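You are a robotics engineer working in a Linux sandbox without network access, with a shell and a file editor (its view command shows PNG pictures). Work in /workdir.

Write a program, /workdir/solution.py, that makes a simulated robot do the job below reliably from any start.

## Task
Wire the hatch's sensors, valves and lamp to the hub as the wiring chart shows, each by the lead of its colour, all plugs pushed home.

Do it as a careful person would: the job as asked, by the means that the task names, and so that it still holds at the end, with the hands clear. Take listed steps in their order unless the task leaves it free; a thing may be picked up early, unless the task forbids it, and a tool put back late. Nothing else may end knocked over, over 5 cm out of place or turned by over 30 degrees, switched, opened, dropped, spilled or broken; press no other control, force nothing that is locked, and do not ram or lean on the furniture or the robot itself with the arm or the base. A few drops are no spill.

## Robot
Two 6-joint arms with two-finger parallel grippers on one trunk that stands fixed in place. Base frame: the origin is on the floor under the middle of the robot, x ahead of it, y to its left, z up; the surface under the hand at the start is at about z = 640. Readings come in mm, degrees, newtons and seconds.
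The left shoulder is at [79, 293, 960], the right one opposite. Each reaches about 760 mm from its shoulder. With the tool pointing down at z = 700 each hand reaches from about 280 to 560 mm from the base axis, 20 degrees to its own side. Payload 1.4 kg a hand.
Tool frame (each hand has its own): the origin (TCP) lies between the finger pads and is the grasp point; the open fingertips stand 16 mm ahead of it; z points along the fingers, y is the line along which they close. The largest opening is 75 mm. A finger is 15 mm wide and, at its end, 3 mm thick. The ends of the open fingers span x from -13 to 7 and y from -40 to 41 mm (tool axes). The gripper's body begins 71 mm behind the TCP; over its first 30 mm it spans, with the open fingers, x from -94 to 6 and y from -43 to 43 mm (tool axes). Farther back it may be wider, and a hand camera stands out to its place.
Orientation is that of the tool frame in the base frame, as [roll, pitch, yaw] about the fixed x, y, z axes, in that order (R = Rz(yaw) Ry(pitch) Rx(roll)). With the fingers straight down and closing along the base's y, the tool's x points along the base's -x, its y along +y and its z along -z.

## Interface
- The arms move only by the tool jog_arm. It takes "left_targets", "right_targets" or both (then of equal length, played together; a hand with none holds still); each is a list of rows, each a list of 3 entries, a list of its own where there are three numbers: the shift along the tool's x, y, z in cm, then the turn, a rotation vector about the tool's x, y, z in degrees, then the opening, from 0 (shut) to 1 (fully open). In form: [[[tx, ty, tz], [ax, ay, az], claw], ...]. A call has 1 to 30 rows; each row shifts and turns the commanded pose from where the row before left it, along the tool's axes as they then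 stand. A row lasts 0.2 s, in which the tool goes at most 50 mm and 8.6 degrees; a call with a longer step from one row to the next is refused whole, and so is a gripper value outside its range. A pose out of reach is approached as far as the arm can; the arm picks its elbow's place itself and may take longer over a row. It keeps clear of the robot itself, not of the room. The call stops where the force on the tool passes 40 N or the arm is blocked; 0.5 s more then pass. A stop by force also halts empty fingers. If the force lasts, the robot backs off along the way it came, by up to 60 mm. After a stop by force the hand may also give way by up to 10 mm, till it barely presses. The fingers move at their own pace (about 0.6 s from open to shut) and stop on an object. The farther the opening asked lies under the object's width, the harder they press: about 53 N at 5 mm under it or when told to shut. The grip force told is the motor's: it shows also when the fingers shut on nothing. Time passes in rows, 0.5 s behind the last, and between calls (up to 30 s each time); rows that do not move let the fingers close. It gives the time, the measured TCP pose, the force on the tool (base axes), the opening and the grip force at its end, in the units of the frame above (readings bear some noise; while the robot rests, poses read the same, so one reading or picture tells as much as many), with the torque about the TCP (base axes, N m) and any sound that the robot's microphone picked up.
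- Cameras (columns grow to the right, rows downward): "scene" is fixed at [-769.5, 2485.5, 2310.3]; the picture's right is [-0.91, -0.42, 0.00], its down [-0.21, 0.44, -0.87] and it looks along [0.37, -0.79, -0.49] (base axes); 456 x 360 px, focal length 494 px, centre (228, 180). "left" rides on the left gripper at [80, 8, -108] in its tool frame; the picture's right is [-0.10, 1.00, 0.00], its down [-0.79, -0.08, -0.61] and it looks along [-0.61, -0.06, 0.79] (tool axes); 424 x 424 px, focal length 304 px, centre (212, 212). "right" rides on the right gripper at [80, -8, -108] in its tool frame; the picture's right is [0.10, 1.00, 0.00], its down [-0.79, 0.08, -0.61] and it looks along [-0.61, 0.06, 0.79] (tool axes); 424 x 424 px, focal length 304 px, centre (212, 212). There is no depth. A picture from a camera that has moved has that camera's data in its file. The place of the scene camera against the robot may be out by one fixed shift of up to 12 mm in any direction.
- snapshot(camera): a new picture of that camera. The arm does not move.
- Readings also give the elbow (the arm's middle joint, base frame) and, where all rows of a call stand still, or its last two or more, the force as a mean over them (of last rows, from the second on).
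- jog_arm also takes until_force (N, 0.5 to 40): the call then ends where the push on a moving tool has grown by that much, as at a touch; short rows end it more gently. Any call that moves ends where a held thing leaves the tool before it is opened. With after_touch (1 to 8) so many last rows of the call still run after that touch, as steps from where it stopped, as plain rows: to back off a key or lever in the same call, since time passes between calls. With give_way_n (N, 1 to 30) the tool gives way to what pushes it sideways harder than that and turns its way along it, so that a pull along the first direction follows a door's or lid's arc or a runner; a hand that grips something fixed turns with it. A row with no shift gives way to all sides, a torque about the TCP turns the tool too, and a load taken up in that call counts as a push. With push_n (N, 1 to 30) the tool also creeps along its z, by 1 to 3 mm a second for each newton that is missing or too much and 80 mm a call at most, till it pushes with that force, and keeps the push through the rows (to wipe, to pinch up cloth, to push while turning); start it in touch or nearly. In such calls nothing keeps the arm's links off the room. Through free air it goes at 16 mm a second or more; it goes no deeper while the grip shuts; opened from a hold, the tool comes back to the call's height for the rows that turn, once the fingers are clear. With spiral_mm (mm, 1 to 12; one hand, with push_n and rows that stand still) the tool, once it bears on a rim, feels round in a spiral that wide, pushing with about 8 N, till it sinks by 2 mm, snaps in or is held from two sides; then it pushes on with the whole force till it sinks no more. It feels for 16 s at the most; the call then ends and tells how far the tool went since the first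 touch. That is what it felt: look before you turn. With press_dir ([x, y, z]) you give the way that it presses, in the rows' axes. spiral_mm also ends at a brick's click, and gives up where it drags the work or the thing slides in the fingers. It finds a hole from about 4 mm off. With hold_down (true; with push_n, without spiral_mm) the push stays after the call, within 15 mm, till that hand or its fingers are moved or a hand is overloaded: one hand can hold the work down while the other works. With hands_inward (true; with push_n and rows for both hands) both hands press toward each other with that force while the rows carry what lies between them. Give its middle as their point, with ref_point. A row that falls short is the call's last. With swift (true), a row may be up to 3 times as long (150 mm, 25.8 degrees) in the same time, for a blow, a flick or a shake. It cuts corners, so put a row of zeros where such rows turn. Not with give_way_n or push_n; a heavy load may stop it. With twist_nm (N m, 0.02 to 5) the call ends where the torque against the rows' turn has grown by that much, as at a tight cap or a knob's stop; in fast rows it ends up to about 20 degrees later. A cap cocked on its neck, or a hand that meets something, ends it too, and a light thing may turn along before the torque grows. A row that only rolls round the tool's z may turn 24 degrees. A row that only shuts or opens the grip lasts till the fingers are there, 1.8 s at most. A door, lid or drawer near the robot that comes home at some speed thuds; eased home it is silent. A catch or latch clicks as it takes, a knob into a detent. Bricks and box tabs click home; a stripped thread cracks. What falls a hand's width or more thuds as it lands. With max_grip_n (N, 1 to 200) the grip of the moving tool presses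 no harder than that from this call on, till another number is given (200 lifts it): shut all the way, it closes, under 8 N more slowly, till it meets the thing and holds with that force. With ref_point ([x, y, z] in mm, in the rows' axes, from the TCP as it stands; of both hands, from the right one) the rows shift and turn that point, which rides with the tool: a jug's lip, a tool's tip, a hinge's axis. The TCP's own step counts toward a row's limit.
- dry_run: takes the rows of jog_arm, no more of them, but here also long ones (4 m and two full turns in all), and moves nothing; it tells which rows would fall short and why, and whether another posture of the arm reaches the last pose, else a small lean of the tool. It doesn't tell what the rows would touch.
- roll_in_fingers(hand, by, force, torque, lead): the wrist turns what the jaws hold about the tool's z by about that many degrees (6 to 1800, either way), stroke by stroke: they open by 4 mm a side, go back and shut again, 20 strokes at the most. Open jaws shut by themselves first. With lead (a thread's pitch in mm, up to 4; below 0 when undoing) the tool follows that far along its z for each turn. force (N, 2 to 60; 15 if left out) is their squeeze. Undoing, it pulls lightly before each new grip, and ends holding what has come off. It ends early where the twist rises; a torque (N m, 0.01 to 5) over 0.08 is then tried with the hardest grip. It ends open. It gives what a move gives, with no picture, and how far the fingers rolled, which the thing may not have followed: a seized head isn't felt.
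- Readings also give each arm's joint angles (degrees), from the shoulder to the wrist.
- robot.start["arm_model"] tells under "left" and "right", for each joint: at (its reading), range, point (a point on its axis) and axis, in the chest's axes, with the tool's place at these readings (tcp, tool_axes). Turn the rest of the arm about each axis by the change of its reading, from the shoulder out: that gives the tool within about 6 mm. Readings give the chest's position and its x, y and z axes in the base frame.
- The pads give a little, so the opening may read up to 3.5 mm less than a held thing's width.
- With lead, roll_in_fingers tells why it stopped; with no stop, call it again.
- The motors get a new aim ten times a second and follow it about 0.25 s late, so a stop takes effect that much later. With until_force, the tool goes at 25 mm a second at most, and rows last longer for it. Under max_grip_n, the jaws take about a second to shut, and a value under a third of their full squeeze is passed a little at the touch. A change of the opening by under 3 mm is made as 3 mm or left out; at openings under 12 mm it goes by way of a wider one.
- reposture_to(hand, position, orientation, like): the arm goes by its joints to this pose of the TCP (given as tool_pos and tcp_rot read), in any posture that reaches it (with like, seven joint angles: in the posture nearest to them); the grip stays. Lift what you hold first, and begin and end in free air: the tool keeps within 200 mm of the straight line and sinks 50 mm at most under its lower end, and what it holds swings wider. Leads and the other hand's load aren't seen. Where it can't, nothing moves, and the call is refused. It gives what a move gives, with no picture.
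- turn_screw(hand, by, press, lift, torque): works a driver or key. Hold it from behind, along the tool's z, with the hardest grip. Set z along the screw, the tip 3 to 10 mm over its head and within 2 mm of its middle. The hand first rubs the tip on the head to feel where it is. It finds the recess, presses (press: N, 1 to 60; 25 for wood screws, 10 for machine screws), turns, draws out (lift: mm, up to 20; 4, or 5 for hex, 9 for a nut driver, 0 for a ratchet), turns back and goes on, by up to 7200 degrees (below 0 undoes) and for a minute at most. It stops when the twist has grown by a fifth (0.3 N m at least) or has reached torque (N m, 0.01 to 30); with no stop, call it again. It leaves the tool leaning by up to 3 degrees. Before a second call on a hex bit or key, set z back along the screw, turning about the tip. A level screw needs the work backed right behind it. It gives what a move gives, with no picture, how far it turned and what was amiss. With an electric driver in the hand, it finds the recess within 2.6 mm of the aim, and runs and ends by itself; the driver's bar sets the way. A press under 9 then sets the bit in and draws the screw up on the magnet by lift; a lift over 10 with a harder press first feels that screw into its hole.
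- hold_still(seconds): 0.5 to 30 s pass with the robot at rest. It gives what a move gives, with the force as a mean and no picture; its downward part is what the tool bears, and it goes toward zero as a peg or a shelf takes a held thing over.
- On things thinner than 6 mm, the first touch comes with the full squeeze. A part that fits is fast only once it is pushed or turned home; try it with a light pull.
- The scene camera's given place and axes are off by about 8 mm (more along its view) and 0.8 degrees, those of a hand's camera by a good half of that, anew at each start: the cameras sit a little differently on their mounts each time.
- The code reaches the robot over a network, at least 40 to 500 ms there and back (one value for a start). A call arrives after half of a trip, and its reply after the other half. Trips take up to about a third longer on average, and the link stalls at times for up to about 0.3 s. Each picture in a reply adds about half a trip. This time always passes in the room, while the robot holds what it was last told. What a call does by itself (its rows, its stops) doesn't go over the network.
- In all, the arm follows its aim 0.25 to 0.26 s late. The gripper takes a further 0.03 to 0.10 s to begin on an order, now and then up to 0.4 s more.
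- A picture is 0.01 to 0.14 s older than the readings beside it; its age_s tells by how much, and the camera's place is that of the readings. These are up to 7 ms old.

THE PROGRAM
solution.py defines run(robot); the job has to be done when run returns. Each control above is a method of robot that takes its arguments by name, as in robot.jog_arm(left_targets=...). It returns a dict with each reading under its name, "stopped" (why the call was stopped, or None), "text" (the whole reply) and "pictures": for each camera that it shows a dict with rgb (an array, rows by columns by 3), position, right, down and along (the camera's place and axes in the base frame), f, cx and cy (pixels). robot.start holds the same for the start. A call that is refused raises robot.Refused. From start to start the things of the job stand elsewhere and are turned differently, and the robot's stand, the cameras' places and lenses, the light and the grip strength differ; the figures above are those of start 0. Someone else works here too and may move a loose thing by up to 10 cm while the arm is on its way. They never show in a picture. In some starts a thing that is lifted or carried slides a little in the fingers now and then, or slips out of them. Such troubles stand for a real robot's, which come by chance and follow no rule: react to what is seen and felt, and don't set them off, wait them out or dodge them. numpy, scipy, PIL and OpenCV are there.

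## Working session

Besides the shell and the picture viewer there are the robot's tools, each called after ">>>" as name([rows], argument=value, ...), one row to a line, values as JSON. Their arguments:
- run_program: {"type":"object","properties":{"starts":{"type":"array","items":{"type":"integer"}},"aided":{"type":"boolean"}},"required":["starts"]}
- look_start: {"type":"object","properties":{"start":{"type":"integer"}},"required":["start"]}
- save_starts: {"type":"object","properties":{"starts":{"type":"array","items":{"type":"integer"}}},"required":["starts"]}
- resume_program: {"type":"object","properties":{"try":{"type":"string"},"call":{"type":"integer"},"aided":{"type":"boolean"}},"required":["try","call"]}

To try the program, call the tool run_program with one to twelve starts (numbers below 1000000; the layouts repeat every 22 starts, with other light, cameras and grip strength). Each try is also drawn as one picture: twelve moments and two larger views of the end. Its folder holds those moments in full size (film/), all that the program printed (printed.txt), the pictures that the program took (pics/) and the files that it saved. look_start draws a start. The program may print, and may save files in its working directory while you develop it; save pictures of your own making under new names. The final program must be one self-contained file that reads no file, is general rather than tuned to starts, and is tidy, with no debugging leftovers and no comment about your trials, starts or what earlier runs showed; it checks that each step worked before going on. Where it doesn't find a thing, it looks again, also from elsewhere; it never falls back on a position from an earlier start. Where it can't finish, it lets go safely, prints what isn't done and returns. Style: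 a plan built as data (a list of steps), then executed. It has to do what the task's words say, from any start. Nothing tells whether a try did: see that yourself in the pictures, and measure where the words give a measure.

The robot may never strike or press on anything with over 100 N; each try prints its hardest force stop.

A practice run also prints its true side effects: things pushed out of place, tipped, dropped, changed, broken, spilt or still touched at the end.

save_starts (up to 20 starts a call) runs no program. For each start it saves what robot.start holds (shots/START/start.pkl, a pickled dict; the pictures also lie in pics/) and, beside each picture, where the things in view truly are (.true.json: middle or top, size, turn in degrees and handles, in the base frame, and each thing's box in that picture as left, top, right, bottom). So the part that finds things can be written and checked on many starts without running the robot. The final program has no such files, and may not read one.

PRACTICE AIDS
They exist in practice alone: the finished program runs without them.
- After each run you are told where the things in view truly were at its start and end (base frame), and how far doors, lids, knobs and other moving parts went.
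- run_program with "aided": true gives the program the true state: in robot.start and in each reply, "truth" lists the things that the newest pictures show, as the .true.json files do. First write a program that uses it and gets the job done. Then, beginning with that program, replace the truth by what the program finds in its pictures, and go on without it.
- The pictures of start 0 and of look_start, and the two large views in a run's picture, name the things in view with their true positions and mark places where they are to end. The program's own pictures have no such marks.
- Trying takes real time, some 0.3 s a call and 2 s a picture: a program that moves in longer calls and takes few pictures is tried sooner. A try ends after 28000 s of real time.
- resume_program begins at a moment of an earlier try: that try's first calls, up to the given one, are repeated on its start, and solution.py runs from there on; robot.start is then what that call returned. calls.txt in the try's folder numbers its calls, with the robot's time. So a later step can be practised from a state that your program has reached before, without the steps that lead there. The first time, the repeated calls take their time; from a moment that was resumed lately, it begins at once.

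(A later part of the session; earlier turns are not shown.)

View /workdir/dev/v.png

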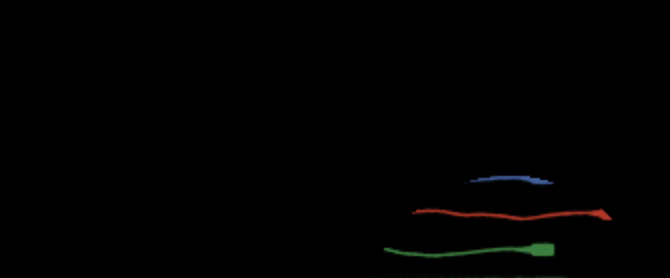

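```bash
cd /workdir && wc -l src/*.py && cat src/a_head.py src/c_arm.py
```

```text
  167 src/a_head.py
  390 src/b_vision.py
  271 src/c_arm.py
  391 src/d_job.py
   25 src/e_run.py
   33 src/x_fric.py
   94 src/x_test1.py
 1371 total
"""Wire the hatch's sensors, valves and lamp to the hub as the wiring chart shows.

All work is done in the plate frame: origin in the middle of the plate's top, x towards the row of
devices, y to the left, z up; millimetres and degrees. The arms' readings are too rough for the job,
so every picture is matched to a model of the plate, which tells where the hand truly is and
calibrates the arm. A plug's frame lies in the tip of its pin, with x pointing the way it goes in.
"""
import copy
import itertools
from collections import namedtuple

import cv2
import numpy as np
from numpy.linalg import inv, norm
from scipy.ndimage import gaussian_filter1d
from scipy.optimize import linear_sum_assignment
from scipy.spatial.transform import Rotation

# ---------------------------------------------------------------- what the parts are like

PLATE_HALF = np.array([169.8, 335.0])
PLATE_HEIGHT, PLATE_THICKNESS = 648.0, 8.0
PLATE_COLOUR = (186, 167, 123)
RING_X, FACE_X, HOME_X, BACK_X = 105.1, 106.4, 114.0, 158.3
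SOCKET_Z, RING_OUTER, RING_INNER = 33.5, 9.7, 4.9
DEVICES = {"door sensor": 285.0, "rack sensor": 220.0, "gate sensor": 155.0,
           "bolt valve": -155.0, "gate valve": -220.0, "signal lamp": -285.0}
PORTS = {f"hub port {n}": 34.0 * (3.5 - n) for n in range(1, 7)}
SOCKETS = {**DEVICES, **PORTS}
DEVICE_HALF, DEVICE_TOP, HUB_HALF, HUB_TOP, LAMP_TOP = 24.4, 56.7, 107.4, 68.7, 86.0

# Lengths along a plug, from the tip of its pin.
PIN_END, COLLAR_END, BODY_END, BOOT_END = 8.0, 17.1, 38.5, 50.0
PLUG_RADIUS, BOOT_RADII = 6.2, (3.6, 2.4)
CABLE_LENGTH, CABLE_RADIUS = 450.0, 2.0

# Colours as multiples of the plate's colour.
COLOURS = {"yellow": (1.22, 1.18, 0.37), "orange": (1.21, 0.70, 0.37), "red": (0.95, 0.33, 0.34),
           "purple": (0.70, 0.46, 1.20), "blue": (0.35, 0.57, 1.26), "green": (0.33, 0.76, 0.53)}
METAL_COLOUR = (0.85, 0.92, 1.12)

# A finger's outline in the tool frame, y counted from its pad: front edge, tip, back edge.
FINGER = np.array([[-46.89, 1.89, -32.94], [-9.11, -0.13, 12.14], [3.38, 0.35, 14.95],
                   [4.73, 2.67, 14.28], [5.10, 7.42, -13.17], [9.27, 21.60, -57.39]])
FULL_OPENING, PICK_OPENING = 75.0, 26.0
GRIPPED_OPENINGS = (8.5, 13.0)
TRAVEL_Z = 115.0
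MOST_ROWS = 30


import os, time, pickle, traceback  #D
DBG = []  #D
np.set_printoptions(precision=1, suppress=True, linewidth=250, floatmode="fixed")  #D
T0 = time.time()  #D
def note(*a):  #D
    with open("log.txt", "a") as f: print("%4.0f" % (time.time() - T0), *["%.2f" % x if isinstance(x, (float, np.floating)) else "[" + " ".join("%.1f" % v for v in x.ravel()) + "]" if isinstance(x, np.ndarray) else x for x in a], file=f)  #D
def show(picture, *items):  #D
    a = getattr(picture, "canvas", None)  #D
    if a is None: a = picture.canvas = cv2.resize(np.ascontiguousarray((picture.rgb * PLATE_COLOUR).clip(0, 255).astype(np.uint8)[::-1, ::-1, ::-1]), None, fx=2, fy=2, interpolation=cv2.INTER_CUBIC)  #D
    for uv, col in items:  #D
        for u in uv:  #D
            if np.all(np.abs(u) < 2000): cv2.circle(a, tuple(int(x) for x in np.round(((424 - u) * 2 - 0.5) * 16)), 12, col, -1, cv2.LINE_AA, 4)  #D
    os.makedirs("ov", exist_ok=True); cv2.imwrite("ov/%03d.jpg" % picture.number, a, [1, 92])  #D
def show_plug(picture, colour, pose):  #D
    v = picture.view @ pose; show(picture, (picture.project(v, plug_outline(inv(v)[:3, 3], colour).points), (255, 255, 0)))  #D
def eul(T): return np.r_[T[:3, 3], Rotation.from_matrix(T[:3, :3]).as_euler("xyz", degrees=True)]  #D
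COUNT = [0, 0]  #D
class Trouble(Exception):
    """A step did not work out."""


# ---------------------------------------------------------------- geometry

def unit(v):
    return v / np.maximum(norm(v, axis=-1, keepdims=True), 1e-9)


def twist(d):
    """The pose(s) for shift and rotation vector d = (x, y, z, rx, ry, rz)."""
    d = np.asarray(d, float)
    pose = np.zeros(d.shape[:-1] + (4, 4))
    turn = Rotation.from_rotvec(d[..., 3:].reshape(-1, 3), degrees=True).as_matrix()
    pose[..., :3, :3] = turn.reshape(d.shape[:-1] + (3, 3))
    pose[..., :3, 3] = d[..., :3]
    pose[..., 3, 3] = 1
    return pose


def untwist(pose):
    turn = Rotation.from_matrix(pose[..., :3, :3].reshape(-1, 3, 3)).as_rotvec(degrees=True)
    return np.concatenate([pose[..., :3, 3], turn.reshape(pose.shape[:-2] + (3,))], axis=-1)


def frame(x=0.0, y=0.0, z=0.0, roll=0.0, pitch=0.0, yaw=0.0):
    pose = np.eye(4)
    pose[:3, :3] = Rotation.from_euler("xyz", [roll, pitch, yaw], degrees=True).as_matrix()
    pose[:3, 3] = x, y, z
    return pose


def frame_of_axes(position, axes):
    pose = frame(*position)
    pose[:3, :3] = Rotation.from_matrix(np.transpose(axes)).as_matrix()
    return pose


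def hand_at(x, y, z, yaw=0.0, tilt=0.0):
    """A tool pose whose fingers point down, then are swung forward by tilt and round by yaw."""
    return frame(x, y, z, pitch=180 - tilt, yaw=yaw)


def carry(pose, points):
    """Points (n, 3) taken through one pose or a stack of poses."""
    return np.asarray(points) @ np.swapaxes(pose[..., :3, :3], -1, -2) + pose[..., None, :3, 3]


def heading(plug):
    return np.degrees(np.arctan2(plug[1, 0], plug[0, 0]))


def spread(*sigmas):
    return np.diag(np.square(sigmas).astype(float))


def ground(points):
    """The height of the plate, or of the bench round it, under these points."""
    return -PLATE_THICKNESS * np.any(np.abs(points[..., :2]) > PLATE_HALF, axis=-1)


def socket_pose(name):
    """The pose of a plug that is home in this socket."""
    return frame(HOME_X, SOCKETS[name], SOCKET_Z)


def middle(plug):
    """The middle of a plug's body."""
    return plug[:3, 3] - plug[:3, 0] * (COLLAR_END + BODY_END) / 2


def plug_doubt(*sigmas):
    """The covariance of a plug's pose, from the spread of the middle of its body."""
    lever = np.eye(6)
    lever[1, 5], lever[2, 4] = np.radians([1, -1]) * (COLLAR_END + BODY_END) / 2
    return lever @ spread(*sigmas) @ lever.T


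def lying_doubt(shift, turn):
    return plug_doubt(shift, shift, 0.05, 0.01, 0.1, turn)




def raised(pose, height):
    return frame(z=height) @ pose


def aloft(hand):
    return raised(hand, max(TRAVEL_Z - hand[2, 3], 0))


GRIP_SPOT = frame(x=-30)
# The tool's pose against the grip spot: leaning back for plugging in, upright for only shifting a plug.
LEANING, UPRIGHT = hand_at(-5, 0, 9.7, tilt=30), hand_at(-3.3, 0, 9.5)


def hand_for(plug, hold=LEANING, turn=0):
    return plug @ GRIP_SPOT @ frame(yaw=turn) @ hold


# ---------------------------------------------------------------- the arms

class Arm:
    """One arm: its kinematics, their calibration against the plate, its camera and its moves."""

    # How far off the model may be: six joint offsets, the sag of four joints, the plate's pose, the tool's seat.
    FIX_SPREAD = np.array([1, 1, 1, 6, 2, 3, 2, 2, 3, 3, 150, 150, 15, 0.3, 0.3, 10, 2, 2, 2, 0.6, 0.6, 0.6])
    PLAY = spread(0.8, 0.9, 0.8, 0.2, 0.2, 0.2)
    STRAIN = spread(4, 2, 4, 0.5, 0.8, 0.5)
    EASY_POSTURE = np.array([20.0, 40, 110, 0, 90, 0])
    # Degrees by which each joint gives under one newton metre.
    SOFTNESS = np.array([0.2, 0.2, 0.18, 5.0, 5.0, 5.0])

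    def __init__(self, robot, side, arms, filled):
        self.robot, self.side, self.arms, self.filled = robot, side, arms, filled
        self.sign = 1 if side == "left" else -1
        model = robot.start["arm_model"][side]
        moving = np.any(model["axis"], axis=1)
        chest = frame_of_axes(robot.start["chest position"], robot.start["chest axes"])
        self.zero, self.limits = np.array(model["at"])[moving], np.array(model["range"])[moving]
        self.pivots = carry(chest, model["point"])[moving]
        self.axes = unit(np.array(model["axis"])[moving]) @ chest[:3, :3].T
        self.tool_at_zero = chest @ frame_of_axes(model["tcp"], model["tool_axes"])
        self.joints = self.zero
        self.read(robot.start)
        self.aim, self.claw = self.joints, FULL_OPENING
        self.plate, self.plate_colour = None, np.array(PLATE_COLOUR, float)
        self.fix, self.fix_doubt = np.zeros(len(self.FIX_SPREAD)), np.eye(len(self.FIX_SPREAD))
        self.sightings, self.misfit = [], np.eye(4)
        self.mount = self.told_mount = inv(self.told_pose) @ camera_pose(robot.start["pictures"][side])
        self.mount_doubt = spread(2.5, 2.5, 7, 0.5, 0.5, 0.5)
        self.mount_readings = []
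        # A gripped plug's pose in the tool frame: as planned, as found when it was gripped, and as last seen.
        self.planned = self.gripped = self.held = None

    # kinematics

    def chain(self, joints):
        """Tool poses in the base frame for joint angles (..., 6), and their Jacobians."""
        turns = twist(np.concatenate([np.zeros(joints.shape + (3,)), (joints - self.zero)[..., None] * self.axes], -1))
        turns[..., :3, 3] = self.pivots - np.einsum("...ij,...j->...i", turns[..., :3, :3], self.pivots)
        pose, pivots, axes = np.eye(4), [], []
        for n in range(6):
            pose = pose @ turns[..., n, :, :]
            pivots.append(pose[..., :3, :3] @ self.pivots[n] + pose[..., :3, 3])
            axes.append(pose[..., :3, :3] @ self.axes[n])
        pose = pose @ self.tool_at_zero
        columns = [np.concatenate([np.radians(np.cross(axis, pose[..., :3, 3] - pivot)), axis], -1)
                   for pivot, axis in zip(pivots, axes)]
        return pose, np.stack(columns, -1)

    def model(self, joints, fix):
        """Where the tool truly is in the plate frame, by a calibration."""
        offsets, sag, plate, seat = np.split(fix * self.FIX_SPREAD, [6, 10, 16], axis=-1)
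        bent = joints + offsets
        bent[..., 1:5] += sag * np.degrees(self.chain(joints)[1][..., 2, 1:5]) / 1000
        return twist(plate) @ inv(self.plate) @ self.chain(bent)[0] @ twist(seat)

    def tool_at(self, joints):
        return self.model(joints, self.fix) @ self.misfit

    @property
    def pose(self):
        return self.tool_at(self.joints)

    def solve(self, targets, joints, pose_at):
        """Joint angles that bring pose_at to the targets; NaN where there are none."""
        joints = np.broadcast_to(joints, targets.shape[:-2] + (6,))
        for _ in range(25):
            pose, jacobian = self.chain(joints)
            miss = untwist(inv(pose_at(joints)) @ targets)
            if np.abs(miss).max() < 0.005:
                break
            miss = (miss.reshape(miss.shape[:-1] + (2, 3)) @ np.swapaxes(pose[..., :3, :3], -1, -2)).reshape(miss.shape)
            change = np.linalg.solve(jacobian + 1e-6 * np.eye(6), miss[..., None])[..., 0]
            joints = joints + change / np.maximum(1, np.abs(change).max(-1, keepdims=True) / 25)
        return np.where(np.abs(miss).max(-1, keepdims=True) < 0.1, (joints + 180) % 360 - 180, np.nan)

    def joints_for(self, poses):
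        return self.solve(poses, self.EASY_POSTURE, self.tool_at)

    def joints_for_told(self, poses, near):
        return self.solve(poses, near, lambda joints: self.chain(joints)[0])

    def leeway(self, joints):
        """Degrees to the nearest joint limit, or to an elbow too straight to steer with."""
        room = np.minimum(joints - self.limits[:, 0] - [0, 0, 25, 0, 15, 0], self.limits[:, 1] - joints - [0, 0, 0, 0, 15, 0])
        return np.nan_to_num(room.min(-1), nan=-90)

    def room_at(self, poses):
        return self.leeway(self.joints_for(poses))

    # readings and moves

    def read(self, reply):
        self.told_pose = frame(*reply[f"{self.side}_tool_pos"], *reply[f"{self.side}_tcp_rot"])
        self.joints = self.joints_for_told(self.told_pose, np.delete(reply[f"{self.side}_joint angles"], 2))
        self.opening = reply[f"{self.side}_gripper_width"]
        self.force = np.array(reply.get(f"{self.side}_mean force", reply[f"{self.side}_ft_force"]))  #D
        self.heard_snap = "snap" in str(reply.get("heard"))
        if reply["stopped"]:
            self.aim = self.joints

    def route(self, goals, pace, turn_pace=8):
        """Aims, row by row: the tool runs straight from goal to goal and turns as the joints would turn it."""
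        aims = [self.chain(self.aim)[0]]
        for start, goal in zip([self.aim, *goals], goals):
            trace = self.chain(np.linspace(start, goal, 11))[0]
            turn = 10 * norm(untwist(inv(trace[:-1]) @ trace[1:])[:, 3:], axis=1).max()
            count = int(max(norm(trace[-1, :3, 3] - trace[0, :3, 3]) / pace, turn / turn_pace)) + 1
            leg = self.chain(np.linspace(start, goal, count + 1))[0]
            leg[:, :3, 3] = np.linspace(leg[0, :3, 3], leg[-1, :3, 3], count + 1)
            aims += list(leg[1:])
        return np.array(aims)

    def rows(self, aims):
        return [[list(step[:3] / 10), list(step[3:]), self.claw / FULL_OPENING]
                for step in untwist(inv(aims[:-1]) @ aims[1:])]

    def drive(self, goals, pace=40, rest=2):
        """Go through these joint angles. Gives the reason if the move ends early."""
        aims = self.route(goals, pace)
        rows = self.rows(np.concatenate([aims] + [aims[-1:]] * rest))
        for first in range(0, len(rows), MOST_ROWS):
            reply = self.robot.jog_arm(**{f"{self.side}_targets": rows[first:first + MOST_ROWS]})
            for arm in self.arms:
                arm.read(reply)
            COUNT[1] += 1; note("   jog", COUNT[1], self.side, len(rows), "t", reply["time_s"], "at", eul(self.pose @ frame(pitch=180)), "q", self.joints, "lag", 10 * (goals[-1] - self.joints), "F", self.force, "w", self.opening, reply[self.side + "_grasp_force"], reply["stopped"] or "", {k: v for k, v in reply.items() if not k.startswith(("left_", "right_", "chest", "head", "left joints", "right joints", "stops so")) and k not in ("stopped", "text", "time_s", "pictures", "truth", "arm_model")} or "")  #D
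            if reply["stopped"] or "out of reach" in reply["text"]:
                self.aim = self.joints
                return reply["stopped"] or "out of reach"
        self.aim = goals[-1]
        return None

    def go(self, *goals, **options):
        reason = self.drive(goals, **options)
        if reason:
            raise Trouble(f"the {self.side} arm stopped: {reason}")

    def goals_for(self, *poses):
        goals = self.joints_for(np.array(poses))
        if self.leeway(goals).min() < -8:
            raise Trouble(f"the {self.side} arm cannot reach that far")
        return goals

    def move(self, *poses, fine=False, **options):
        """Take the tool through these poses. A fine move allows for the way that the joints trail their aim."""
        self.go(*self.goals_for(*poses) + fine * (self.aim - self.joints), **options)

    def can_follow(self, *poses):
        """Whether the tool can go through these poses without the robot being in its own way."""
        goals = self.joints_for(np.array(poses))
        if self.leeway(goals).min() < -8:
            return False
        rows = self.rows(self.route(goals, 150, 30))[:MOST_ROWS]
        text = self.robot.dry_run(**{f"{self.side}_targets": rows})["text"]
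        COUNT[1] += 1  #D
        if "short" in text: note("dry", self.side, text[:200])  #D
        return "short" not in text

    def steered(self, joints, pose):
        """These joint angles, changed in shoulder and elbow alone, so that the held plug's tip gets to a pose's place.

        The wrist sticks too much for small corrections.
        """
        for _ in range(3):
            tips = (self.tool_at(joints + 0.01 * np.eye(4, 6, -1)) @ self.held)[:, :3, 3]
            joints = joints + np.r_[np.linalg.solve((tips[1:] - tips[0]).T / 0.01, pose[:3, 3] - tips[0]), 0, 0, 0]
        return joints

    def lead_for(self, joints, force):
        """How far the aim has to lie beyond these joint angles for the held plug to press along x with this force."""
        pose, jacobian = self.chain(joints)
        push = force * (pose @ inv(self.tool_at(joints)))[:3, 0]
        lever = pose[:3, :3] @ self.held[:3, 3]
        return self.SOFTNESS * (jacobian.T @ np.r_[np.degrees(push), np.cross(lever, push)]) / 1000

    def grip(self, opening):
        self.claw = opening
        self.drive([self.aim], rest=1)

    # pictures

    def snap(self):
        reply = self.robot.snapshot(camera=self.side)
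        shot = reply["pictures"][self.side]
        self.truth = reply.get("truth")  #D
        self.mount_readings.append(untwist(inv(self.told_pose @ self.told_mount) @ camera_pose(shot)))
        mount = self.told_mount @ twist(np.median(self.mount_readings, axis=0))
        self.joints = self.joints_for_told(camera_pose(shot) @ inv(mount), self.joints)
        picture = Picture(shot, self.plate_colour)
        COUNT[0] += 1; COUNT[1] += 1; picture.number = COUNT[0]  #D
        return picture

    def check_mount(self, picture):
        """Refine where the camera sits, from the fingers' outline."""
        found = match(picture, lambda eye: fingers_outline(eye, self.opening),
                      lambda step: inv(self.mount @ twist(step)), self.mount_doubt)
        if found.share > 0.5:
            self.mount = self.mount @ twist(found.step)
            self.mount_doubt = inv(inv(self.mount_doubt) + found.information / 4)
        note("mount", self.side, found.step, found.share, untwist(inv(self.told_mount) @ self.mount))  #D

    def look(self, at_fingers=False, strained=False):
        """Take a picture and learn from it where the hand is. A strained arm is bent and unfit to be calibrated."""
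        picture = self.snap()
        if at_fingers:
            self.check_mount(picture)
        in_hand = [] if self.held is None else [plug_hull(self.held)]
        clear = picture.without(inv(self.mount), gripper_hulls(self.opening) + in_hand)
        if strained:
            self.match_plate(clear, self.model(self.joints, self.fix), self.STRAIN, learn=False)
        elif self.plate is None or not self.match_plate(clear, self.model(self.joints, self.fix), self.doubt()):
            self.seek_plate(clear)
        picture.view = inv(self.pose @ self.mount)
        pixels = clear.project(picture.view, [[x, y, 0] for x in range(-160, 90, 10) for y in range(-320, 321, 10)])
        if clear.shows(pixels).sum() > 150:
            white = np.median(sample(picture.rgb, pixels[None, clear.shows(pixels)])[0], axis=0)
            picture.rgb, self.plate_colour = picture.rgb / white, self.plate_colour * white
        uv = picture.project(picture.view, plate_outline(inv(picture.view)[:3, 3]).points); show(picture, (uv[clear.shows(uv)], (0, 0, 255)), (picture.project(inv(self.mount), fingers_outline(self.mount[:3, 3], self.opening).points), (0, 255, 0)))  #D
        pickle.dump(dict(side=self.side, view=picture.view, mount=self.mount, joints=self.joints, aim=self.aim, opening=self.opening, held=self.held, colour=self.plate_colour, filled=dict(self.filled), force=self.force, truth=self.truth, f=picture.focal), open("ov/%03d.pkl" % picture.number, "wb"))  #D
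        return picture

    def fix_slopes(self, joints):
        """The model's poses, and how they change (in the tool frame) with each number of the calibration."""
        fixes = self.fix + 1e-3 * np.r_[np.zeros((1, len(self.fix))), np.eye(len(self.fix))]
        poses = self.model(joints[..., None, :], fixes)
        return poses[..., 0, :, :], np.swapaxes(untwist(inv(poses[..., :1, :, :]) @ poses[..., 1:, :, :]), -1, -2) / 1e-3

    def doubt(self):
        slopes = self.fix_slopes(self.joints)[1]
        return 1.5 * slopes @ self.fix_doubt @ slopes.T + self.PLAY

    def match_plate(self, picture, guess, doubt, learn=True):
        """Calibrate the arm from the plate's outline near a guess of the tool's pose. False if it is not there."""
        picture = picture.without(inv(guess @ self.mount), [plug_hull(socket_pose(name)) for name in self.filled])
        found = match(picture, plate_outline, lambda step: inv(guess @ twist(step) @ self.mount), doubt)
        note("  pic", picture.number, self.side, "step", found.step, "share", found.share, "n", found.count)  #D
        if found.share < 0.55:
            return found.count < 60
        pose = guess @ twist(found.step)
        if learn:
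            weight = found.information @ inv(np.eye(6) + self.PLAY @ found.information)
            self.sightings.append((self.joints, pose @ self.mount, weight))
            self.calibrate()
        self.misfit = inv(self.model(self.joints, self.fix)) @ pose
        return True

    def seek_plate(self, picture):
        """Look for the plate anywhere in the picture, and begin the calibration anew."""
        view = find_plate(picture, self.told_pose @ self.mount)
        note("seek plate", view is not None)  #D
        if view is None:
            raise Trouble("the plate is not in sight")
        plate = self.told_pose @ self.mount @ view
        self.plate = frame(*plate[:2, 3], PLATE_HEIGHT, yaw=heading(plate))
        self.sightings, self.fix = [], 0 * self.fix
        self.match_plate(picture, inv(self.mount @ view), spread(2, 2, 2, 0.3, 0.3, 0.3))

    def calibrate(self):
        joints, cameras, weights = map(np.array, zip(*self.sightings))
        for _ in range(3):
            poses, slopes = self.fix_slopes(joints)
            misses = untwist(inv(poses) @ cameras @ inv(self.mount))
            trust = 1 / (1 + np.einsum("ni,nij,nj->n", misses, weights, misses) / 30)
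            trust[-1] = 1
            pull = np.einsum("n,nia,nij->naj", trust, slopes, weights)
            self.fix_doubt = inv(np.eye(len(self.fix)) + np.einsum("naj,njb->ab", pull, slopes))
            self.fix = self.fix + self.fix_doubt @ (np.einsum("naj,nj->a", pull, misses) - self.fix)
```

```bash
cd /workdir && cat src/b_vision.py
```

```text
# ---------------------------------------------------------------- pictures and outlines

CHANNELS = {name: 2 * unit(np.subtract(colour, np.mean(colour))) for name, colour in COLOURS.items()}
CHANNELS["light"] = np.array([0.35, 0.55, 0.10])


def tint(rgb):
    """A colour without its brightness."""
    logs = np.log(np.add(rgb, 0.05))
    return logs - logs.mean(-1, keepdims=True)


class Picture:
    """A hand camera's picture, with colours scaled so that the plate is white."""

    def __init__(self, shot, plate_colour):
        self.rgb = np.asarray(shot["rgb"], np.float32) / np.float32(plate_colour)
        self.focal = shot["f"]
        self.centre = np.array([shot["cx"], shot["cy"]])
        self.size = np.array(self.rgb.shape[1::-1])
        self.free = np.ones(self.rgb.shape[:2], np.uint8)
        self.view = None
        self.slopes, self.likenesses = {}, {}

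    def channel(self, name):
        return self.rgb @ np.float32(CHANNELS[name])

    def likeness(self, name):
        """How much (0 to 1) each pixel has the colour of a lead, or that of metal."""
        if name not in self.likenesses:
            tints = tint(cv2.GaussianBlur(self.rgb, (0, 0), 0.7))
            if name == "metal":
                amount = 1 - norm(tints - tint(METAL_COLOUR), axis=2) / norm(tint(METAL_COLOUR))
            else:
                nearest = (tints @ unit(tint(list(COLOURS.values()))).T).argmax(2) == list(COLOURS).index(name)
                amount = nearest * (tints @ tint(COLOURS[name])) / norm(tint(COLOURS[name])) ** 2
            self.likenesses[name] = np.float32(np.clip((amount - 0.25) / 0.35, 0, 1) * self.free)
        return self.likenesses[name]

    def slope(self, name, blur):
        """The direction in which a channel falls, of length 1 at clear edges, with a rim of zeros."""
        if (name, blur) not in self.slopes:
            slope = -blur * np.dstack(np.gradient(cv2.GaussianBlur(self.channel(name), (0, 0), blur))[::-1])
            slope *= self.free[..., None] / np.sqrt((slope ** 2).sum(2, keepdims=True) + 0.05 ** 2)
            self.slopes[name, blur] = np.pad(slope, ((1, 1), (1, 1), (0, 0)))
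        return self.slopes[name, blur]

    def project(self, view, points):
        """Pixels of points; view takes them to the camera's frame."""
        seen = carry(view, points)
        return seen[..., :2] / np.maximum(seen[..., 2:], 1.0) * self.focal + self.centre

    def rays(self, pixels):
        return unit(np.c_[(pixels - self.centre) / self.focal, np.ones(len(pixels))])

    def without(self, view, hulls):
        """A copy in which the convex hulls of these sets of points count as covered."""
        rest = copy.copy(self)
        rest.free, rest.slopes, rest.likenesses = self.free.copy(), {}, {}
        for points in hulls:
            if carry(view, points)[:, 2].min() > 1:
                hull = cv2.convexHull(self.project(view, points).clip(-5000, 5000).astype(np.int32))
                cv2.fillConvexPoly(rest.free, hull, 0)
                cv2.polylines(rest.free, [hull], True, 0, 5)
        return rest

    def shows(self, pixels):
        cell = np.clip(pixels, 0, self.size - 1).astype(int)
        inside = np.all((pixels > 3) & (pixels < self.size - 3), axis=-1)
        return inside & (self.free[cell[..., 1], cell[..., 0]] > 0)


def camera_pose(shot):
    return frame_of_axes(shot["position"], [shot["right"], shot["down"], shot["along"]])


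def sample(image, pixels):
    """Values of an image at a grid (rows, columns, 2) of pixels."""
    return cv2.remap(image, np.float32(pixels - 0.5), None, cv2.INTER_LINEAR, borderMode=cv2.BORDER_REPLICATE)


def peaks(image, least, apart, most):
    """Columns and rows of the highest local maxima."""
    rows, columns = np.nonzero((image >= cv2.dilate(image, np.ones((apart, apart)))) & (image > least))
    return np.c_[columns, rows][np.argsort(-image[rows, columns])[:most]]


class Outline:
    """Points on the edges of a thing, each with the edge's course and the side on which a channel falls."""

    def __init__(self):
        self.points = self.courses = self.falls = np.zeros((0, 3))
        self.channels = np.zeros(0, str)

    def add(self, points, courses, falls, channel):
        self.points = np.r_[self.points, points]
        self.courses = np.r_[self.courses, np.broadcast_to(courses, points.shape)]
        self.falls = np.r_[self.falls, np.broadcast_to(falls, points.shape)]
        self.channels = np.r_[self.channels, [channel] * len(points)]

    def line(self, start, end, fall, count, channel="light"):
        self.add(np.linspace(start, end, 2 * count + 1)[1::2], unit(np.subtract(end, start)), fall, channel)

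    def arc(self, centre, radius, spokes, falls, channel="light"):
        """Points of a circle round the x axis."""
        self.add(centre + radius * spokes, np.cross([1, 0, 0], spokes), falls, channel)

    def seen(self, picture, view):
        """Pixels of the points, and the edges' normals there."""
        pixels = picture.project(view, self.points)
        normals = unit(picture.project(view, self.points + 0.1 * self.courses) - pixels)[:, ::-1] * [1, -1]
        falls = picture.project(view, self.points + 0.1 * self.falls) - pixels
        return pixels, normals * np.sign((falls * normals).sum(1, keepdims=True))


def spokes_at(angles):
    angles = np.radians(angles)
    return np.c_[np.zeros(len(angles)), np.cos(angles), np.sin(angles)]


def plate_outline(eye):
    outline = Outline()
    spokes = spokes_at(np.arange(0, 360, 22.5))
    for y in SOCKETS.values():
        outline.arc([RING_X, y, SOCKET_Z], RING_OUTER, spokes, spokes)
        outline.arc([RING_X, y, SOCKET_Z], RING_INNER, spokes[::2], -spokes[::2])
    dark_boxes = [(y, DEVICE_HALF, DEVICE_TOP) for name, y in DEVICES.items() if "sensor" in name]
    for y, half, top in dark_boxes + [(0, HUB_HALF, HUB_TOP)]:
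        outline.line([FACE_X, y - half, 0], [FACE_X, y + half, 0], [0, 0, 1], round(half / 5))
        if eye[2] > top + 10:
            outline.line([BACK_X, y - half, top], [BACK_X, y + half, top], [0, 0, -1], round(half / 5))
        for side in (1, -1):
            edge = y + side * half
            if (eye[1] - edge) * side < 0:
                outline.line([FACE_X, edge, 0], [FACE_X, edge, top], [0, -side, 0], 6)
                outline.line([FACE_X, edge, top], [BACK_X, edge, top], [0, -side, 0], 4)
    for name, y in DEVICES.items():
        if "sensor" not in name:
            outline.line([FACE_X, y - DEVICE_HALF, 0], [FACE_X, y + DEVICE_HALF, 0], [0, 0, -1], 5, "blue")
    near, half = -PLATE_HALF[0], PLATE_HALF[1]
    outline.line([near, -half, 0], [near, half, 0], [-1, 0, 0], 30, "red")
    for side in (1, -1):
        outline.line([near, side * half, 0], [FACE_X, side * half, 0], [0, side, 0], 20, "red")
    return outline


def finger_corners(corners, opening):
    return [(corners + [0, opening / 2, 0]) * [1, side, 1] for side in (1, -1)]


def gripper_hulls(opening):
    bar = [[x, y, z] for x, z in ((9, -57), (-30, -110)) for y in (90, -90)]
    return finger_corners(np.r_[FINGER, [[-70, 0, -60], [9, 22, -64]]], opening) + [bar]


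def fingers_outline(eye, opening):
    outline = Outline()
    for side, corners in zip((1, -1), finger_corners(FINGER, opening)):
        for start, end, count in zip(corners, corners[1:], (14, 6, 4, 10, 8)):
            outline.line(start, end, side * unit(np.cross(start - eye, end - start)), count)
    return outline


def plug_outline(eye, colour):
    outline = Outline()
    facing = np.degrees(np.arctan2(eye[2], eye[1]))
    back = np.array([-1.0, 0, 0])
    for start, end, radii, count in ((COLLAR_END + 1, BODY_END - 1, (PLUG_RADIUS, PLUG_RADIUS), 8),
                                     (BODY_END + 5, BOOT_END, (np.mean(BOOT_RADII) + 0.2, BOOT_RADII[1]), 3)):
        grazing = np.degrees(np.arccos(min(radii[0] / norm(eye[1:]), 1)))
        for spoke in spokes_at([facing - grazing, facing + grazing]):
            outline.line(start * back + radii[0] * spoke, end * back + radii[1] * spoke, spoke, count, colour)
    outline.arc(COLLAR_END * back, PLUG_RADIUS, spokes_at(facing + np.linspace(-50, 50, 10)), -back, colour)
    shoulders = facing + 180 * (eye[0] < -BODY_END) + np.array([-72, -61, -50, -40, 40, 50, 61, 72])
    outline.arc(BODY_END * back, PLUG_RADIUS - 0.4, spokes_at(shoulders), back, colour)
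    return outline


def plug_hull(pose):
    rim = PLUG_RADIUS * spokes_at(np.arange(0, 360, 30))
    return carry(pose, np.r_[rim - [PIN_END, 0, 0], rim - [BODY_END, 0, 0], rim / 2 - [BOOT_END, 0, 0]])


# ---------------------------------------------------------------- matching outlines to pictures

Match = namedtuple("Match", "step information share count")
EDGE_NOISE = 0.8


def find_edges(picture, channels, pixels, normals, reach):
    """For each point: how far along its normal the edge lies, and how clear it is (0 to 1)."""
    along = np.arange(-reach - 2, reach + 2.01, 0.5)
    profiles = np.zeros((len(pixels), len(along)))
    for name in set(channels):
        image, chosen = picture.channel(name), channels == name
        for aside in (-1, 0, 1):
            middles = pixels[chosen] + aside * normals[chosen, ::-1] * [1, -1]
            profiles[chosen] += sample(image, middles[:, None] + along[:, None] * normals[chosen, None]) / 3
    fall = -2 * gaussian_filter1d(profiles, 1.6, axis=1, order=1, mode="nearest")
    crest = (fall[:, 1:-1] >= fall[:, :-2]) & (fall[:, 1:-1] > fall[:, 2:]) & (np.abs(along[1:-1]) <= reach)
    score = crest * np.sqrt(fall[:, 1:-1].clip(0)) * np.exp(-0.5 * (along[1:-1] / reach) ** 2)
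    best = score.argmax(1) + 1
    before, top, after = (fall[np.arange(len(best)), best + k] for k in (-1, 0, 1))
    offsets = along[best] + 0.25 * np.clip((before - after) / np.minimum(before - 2 * top + after, -1e-9), -1, 1)
    return offsets, (score.max(1) > 0) * np.clip((top - 0.015) / 0.04, 0, 1)


def rate_views(picture, outline, views, blur):
    """How well the outline fits the picture under each of many similar views."""
    pixels, normals = outline.seen(picture, views[0])
    near = np.all((pixels > -60) & (pixels < picture.size + 60), axis=1)
    scores = np.zeros(len(views))
    for name in set(outline.channels[near]):
        chosen = near & (outline.channels == name)
        slope = picture.slope(name, blur)
        cells = np.clip(picture.project(views, outline.points[chosen]) + 1, 0, picture.size + 1).astype(int)
        agreement = np.einsum("vpk,pk->vp", slope[cells[..., 1], cells[..., 0]], normals[chosen])
        scores += (agreement * np.abs(agreement)).sum(1)
    return scores


def match(picture, outline_from, view_for, doubt):
    """Find the step (six numbers, with covariance doubt) for which view_for(step) lays an outline on the picture.

    Also gives the information that the edges hold on the step, and the share of them that was found.
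    """
    def outline_at(step):
        views = view_for(step + np.r_[np.zeros((1, 6)), 0.01 * np.eye(6)])
        outline = outline_from(inv(views[0])[:3, 3])
        pixels, normals = outline.seen(picture, views[0])
        slopes = ((picture.project(views[1:], outline.points) - pixels) * normals).sum(2).T / 0.01
        return outline, pixels, normals, slopes, picture.shows(pixels)

    step, prior = np.zeros(6), inv(doubt)
    outline, _, _, slopes, shown = outline_at(step)
    if shown.sum() < 6:
        return Match(step, np.zeros((6, 6)), 0.0, 0)
    scatter = np.percentile(np.sqrt(((slopes[shown] @ doubt) * slopes[shown]).sum(1)), 80)
    dice, parents, scale = np.random.default_rng(0), step[None], 1.3
    while scatter * scale > 1.5:
        count = int(np.clip(150 * scatter * scale, 400, 3000))
        trials = np.resize(parents, (count, 6)) + scale * dice.multivariate_normal(np.zeros(6), doubt, count)
        trials = np.r_[parents, trials]
        scores = rate_views(picture, outline, view_for(trials), np.clip(scatter * scale / 5, 1.2, 3.5))
        parents = trials[np.argsort(0.1 * ((trials @ prior) * trials).sum(1) - scores)[:8]]
        scale *= 0.4
    step = parents[0]
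    for reach in (5, 3, 2, 2):
        outline, pixels, normals, slopes, shown = outline_at(step)
        offsets, clear = find_edges(picture, outline.channels, pixels, normals, reach)
        change = np.zeros(6)
        for _ in range(4):
            misfit = offsets - slopes @ change
            weights = shown * clear / (1 + (misfit / (0.3 * reach)) ** 2) / EDGE_NOISE ** 2
            information = (slopes.T * weights) @ slopes
            change = np.linalg.solve(information + prior, (slopes.T * weights) @ offsets - prior @ step)
        step = step + change
    found = shown & (clear > 0.1) & (np.abs(misfit) < 1.2)
    return Match(step, information, found.sum() / max(shown.sum(), 6), shown.sum())


def find_rings(picture):
    """Pixels of things that look like a socket's ring, seen from above."""
    light = picture.channel("light")
    likeness = np.zeros_like(light)
    for radius, squash in itertools.product((5, 6, 7.2, 8.6, 10.4), (0.65, 0.85)):
        half = int(1.4 * radius)
        down, across = np.mgrid[-half:half + 1, -half:half + 1]
        distance = np.hypot(across, down / squash) / radius
        ring = cv2.GaussianBlur(np.float32(np.select([distance < 0.45, distance < 1], [0, 1], 0.35)), (0, 0), 0.9)
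        found = cv2.matchTemplate(light, ring, cv2.TM_CCOEFF_NORMED)
        likeness = np.maximum(likeness, np.pad(found, half))
    return peaks(likeness * picture.free, 0.45, 11, 14) + 0.5


def find_plate(picture, camera):
    """The view of the plate, from pairs of rings and the camera's rough pose in the base frame; or None."""
    rays = picture.rays(find_rings(picture)) @ camera[:3, :3].T
    rays = rays[rays[:, 2] < -0.2]
    spots = rays * (PLATE_HEIGHT + SOCKET_Z - camera[2, 3]) / rays[:, 2:]
    row = sorted(SOCKETS.values())
    outline = plate_outline(np.array([-150.0, 0, 400]))
    guesses = []
    for (right, left), (right_y, left_y) in itertools.product(itertools.permutations(spots, 2), zip(row, row[1:])):
        if abs((left - right)[0]) > 0.4 * (left - right)[1] or not 0.78 < norm(left - right) / (left_y - right_y) < 1.28:
            continue
        views = []
        for rise, pitch in itertools.product((0, -0.05, 0.05, -0.1, 0.1), (0, -3, 3, -6, 6, -9, 9)):
            between = left * (1 + rise * norm(left - right) / norm(left)) - right
            y_axis = unit(between)
            x_axis = unit(np.cross(y_axis, [0, 0, 1]))
            ring = frame_of_axes(camera[:3, 3] + right * (left_y - right_y) / norm(between),
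                                 [x_axis, y_axis, np.cross(x_axis, y_axis)])
            views.append(inv(camera) @ ring @ frame(pitch=pitch) @ frame(-RING_X, -right_y, -SOCKET_Z))
        scores = rate_views(picture, outline, np.array(views), 2.0)
        guesses.append((scores.max(), views[scores.argmax()]))
    best_score, best_view = 100.0, None
    for _, view in sorted(guesses, key=lambda guess: -guess[0])[:8]:
        def view_for(step):
            return view @ frame(x=FACE_X) @ twist(step) @ frame(x=-FACE_X)
        found = match(picture, plate_outline, view_for, spread(4, 4, 4, 2, 3, 2))
        view = view_for(found.step)
        score = rate_views(picture, plate_outline(inv(view)[:3, 3]), view[None], 1.2)[0]
        if score > best_score and found.share > 0.75:
            best_score, best_view = score, view
    return best_view


def rate_plugs(picture, colour, poses):
    """How much the colours in the picture look like a plug (about 1 at best) at each of these poses."""
    def mean(image, lengths, widths, radius=PLUG_RADIUS):
        points = [tips - length * axes + width * across + np.sqrt(max(radius ** 2 - width ** 2, 0)) * facing
                  for length in lengths for width in widths]
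        pixels = picture.project(picture.view, np.stack(points, axis=1))
        return (sample(image, pixels) * picture.shows(pixels)).mean(1)

    tips, axes = poses[:, :3, 3], poses[:, :3, 0]
    across = unit(np.cross(axes, tips - inv(picture.view)[:3, 3]))
    facing = np.cross(axes, across)
    coloured, metal = picture.likeness(colour), picture.likeness("metal")
    return (0.8 * mean(coloured, (20, 24, 28, 32, 36), (-4.8, -3, 3, 4.8)) + 0.2 * mean(coloured, (42, 46, 50), (0,), 0)
            + 0.2 * mean(metal, (9, 12), (-3, 0, 3)) + 0.5 * mean(1 - coloured, (2, 6, 10, 13), (-4, 0, 4))
            + 0.5 * mean(1 - coloured, (16, 22, 28, 34, 44, 50), (-9.5, 9.5)) - 1.2)


def match_plug(picture, colour, pose, doubt):
    """A plug's pose refined from the picture, and the share of its outline that is seen there."""
    found = match(picture, lambda eye: plug_outline(eye, colour), lambda step: picture.view @ pose @ twist(step), doubt)
    return pose @ twist(found.step), found.share


def find_plugs(picture, colour):
    """Poses of the plugs of this colour that lie about, the likeliest first."""
    eye = inv(picture.view)
    mask = cv2.morphologyEx(np.uint8(picture.likeness(colour) > 0.5), cv2.MORPH_CLOSE, np.ones((3, 3)))
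    thickness = cv2.GaussianBlur(cv2.distanceTransform(mask, cv2.DIST_L2, 5), (0, 0), 1.5)
    spots = peaks(thickness, 1.5, 11, 200)
    rays = picture.rays(spots + 0.5) @ eye[:3, :3].T
    ranges = np.zeros(len(rays))
    for _ in range(3):
        heights = ground(eye[:3, 3] + ranges[:, None] * rays) + PLUG_RADIUS
        ranges = (heights - eye[2, 3]) / np.minimum(rays[:, 2], -0.05)
    radii = thickness[spots[:, 1], spots[:, 0]] * ranges / picture.focal
    shifts = [[x, y, 0, 0, 0, yaw] for x in range(-6, 7, 3) for y in range(-6, 7, 3) for yaw in range(-180, 180, 10)]
    trials = twist(shifts) @ frame(x=(COLLAR_END + BODY_END) / 2)
    plugs = []
    for place, radius in zip(eye[:3, 3] + ranges[:, None] * rays, radii):
        if 2.6 < radius < 10 and place[0] < FACE_X and np.all(np.abs(place[:2]) < PLATE_HALF + 150):
            poses = frame(*place) @ trials
            scores = rate_plugs(picture, colour, poses)
            if scores.max() > 0.4:
                pose, share = match_plug(picture, colour, poses[scores.argmax()], lying_doubt(2.5, 7))
                plugs.append((share * rate_plugs(picture, colour, pose[None])[0], pose))
    plugs.sort(key=lambda plug: -plug[0])
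    DBG[:] = plugs  #D
    return [pose for n, (score, pose) in enumerate(plugs)
            if score > 0.45 and all(norm(middle(pose) - middle(other)) > 12 for _, other in plugs[:n])]


def find_in_socket(picture, colour, socket):
    """The pose of the plug of this colour that sticks in a socket, however deep; or None."""
    poses = socket_pose(socket) @ twist(np.outer(np.arange(-10, 3, 0.5), [1, 0, 0, 0, 0, 0]))
    outline = plug_outline(inv(picture.view @ poses[-1])[:3, 3], colour)
    scores = rate_views(picture, outline, picture.view @ poses, 1.2) / len(outline.points) + rate_plugs(picture, colour, poses)
    show_plug(picture, colour, poses[scores.argmax()]); note("SEATED", socket, poses[scores.argmax(), :1, 3] - HOME_X, scores.max() / 2)  #D
    return poses[scores.argmax()] if scores.max() > 1 else None


class CableMap:
    """Where on the plate each colour was last seen."""

    CELL = 2.0
    CELLS = np.dstack(np.meshgrid(np.arange(-PLATE_HALF[0], FACE_X, CELL), np.arange(-PLATE_HALF[1], PLATE_HALF[1], CELL),
                                  CABLE_RADIUS))

    def __init__(self):
        self.layers = {colour: np.zeros(self.CELLS.shape[:2], np.float32) for colour in COLOURS}

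    def update(self, picture):
        pixels = picture.project(picture.view, self.CELLS)
        shown = picture.shows(pixels) & (norm(carry(picture.view, self.CELLS), axis=2) < 420)
        for colour, layer in self.layers.items():
            layer[shown] = sample(picture.likeness(colour), pixels)[shown]

    def clutter(self, colour, plugs, margin=0):
        """How many square millimetres of other leads lie where the fingers close on each of these plugs."""
        width = PICK_OPENING / 2 + 3 + margin
        points = [[x, y, 0] for x in np.arange(-6 - margin, 7 + margin, self.CELL) for y in np.arange(-width, width + 1, self.CELL)]
        cells = (carry(plugs @ GRIP_SPOT, points)[..., :2] + PLATE_HALF) / self.CELL + 0.5
        return self.CELL ** 2 * sample(sum(self.layers.values()) - self.layers[colour], cells).sum(1)
```

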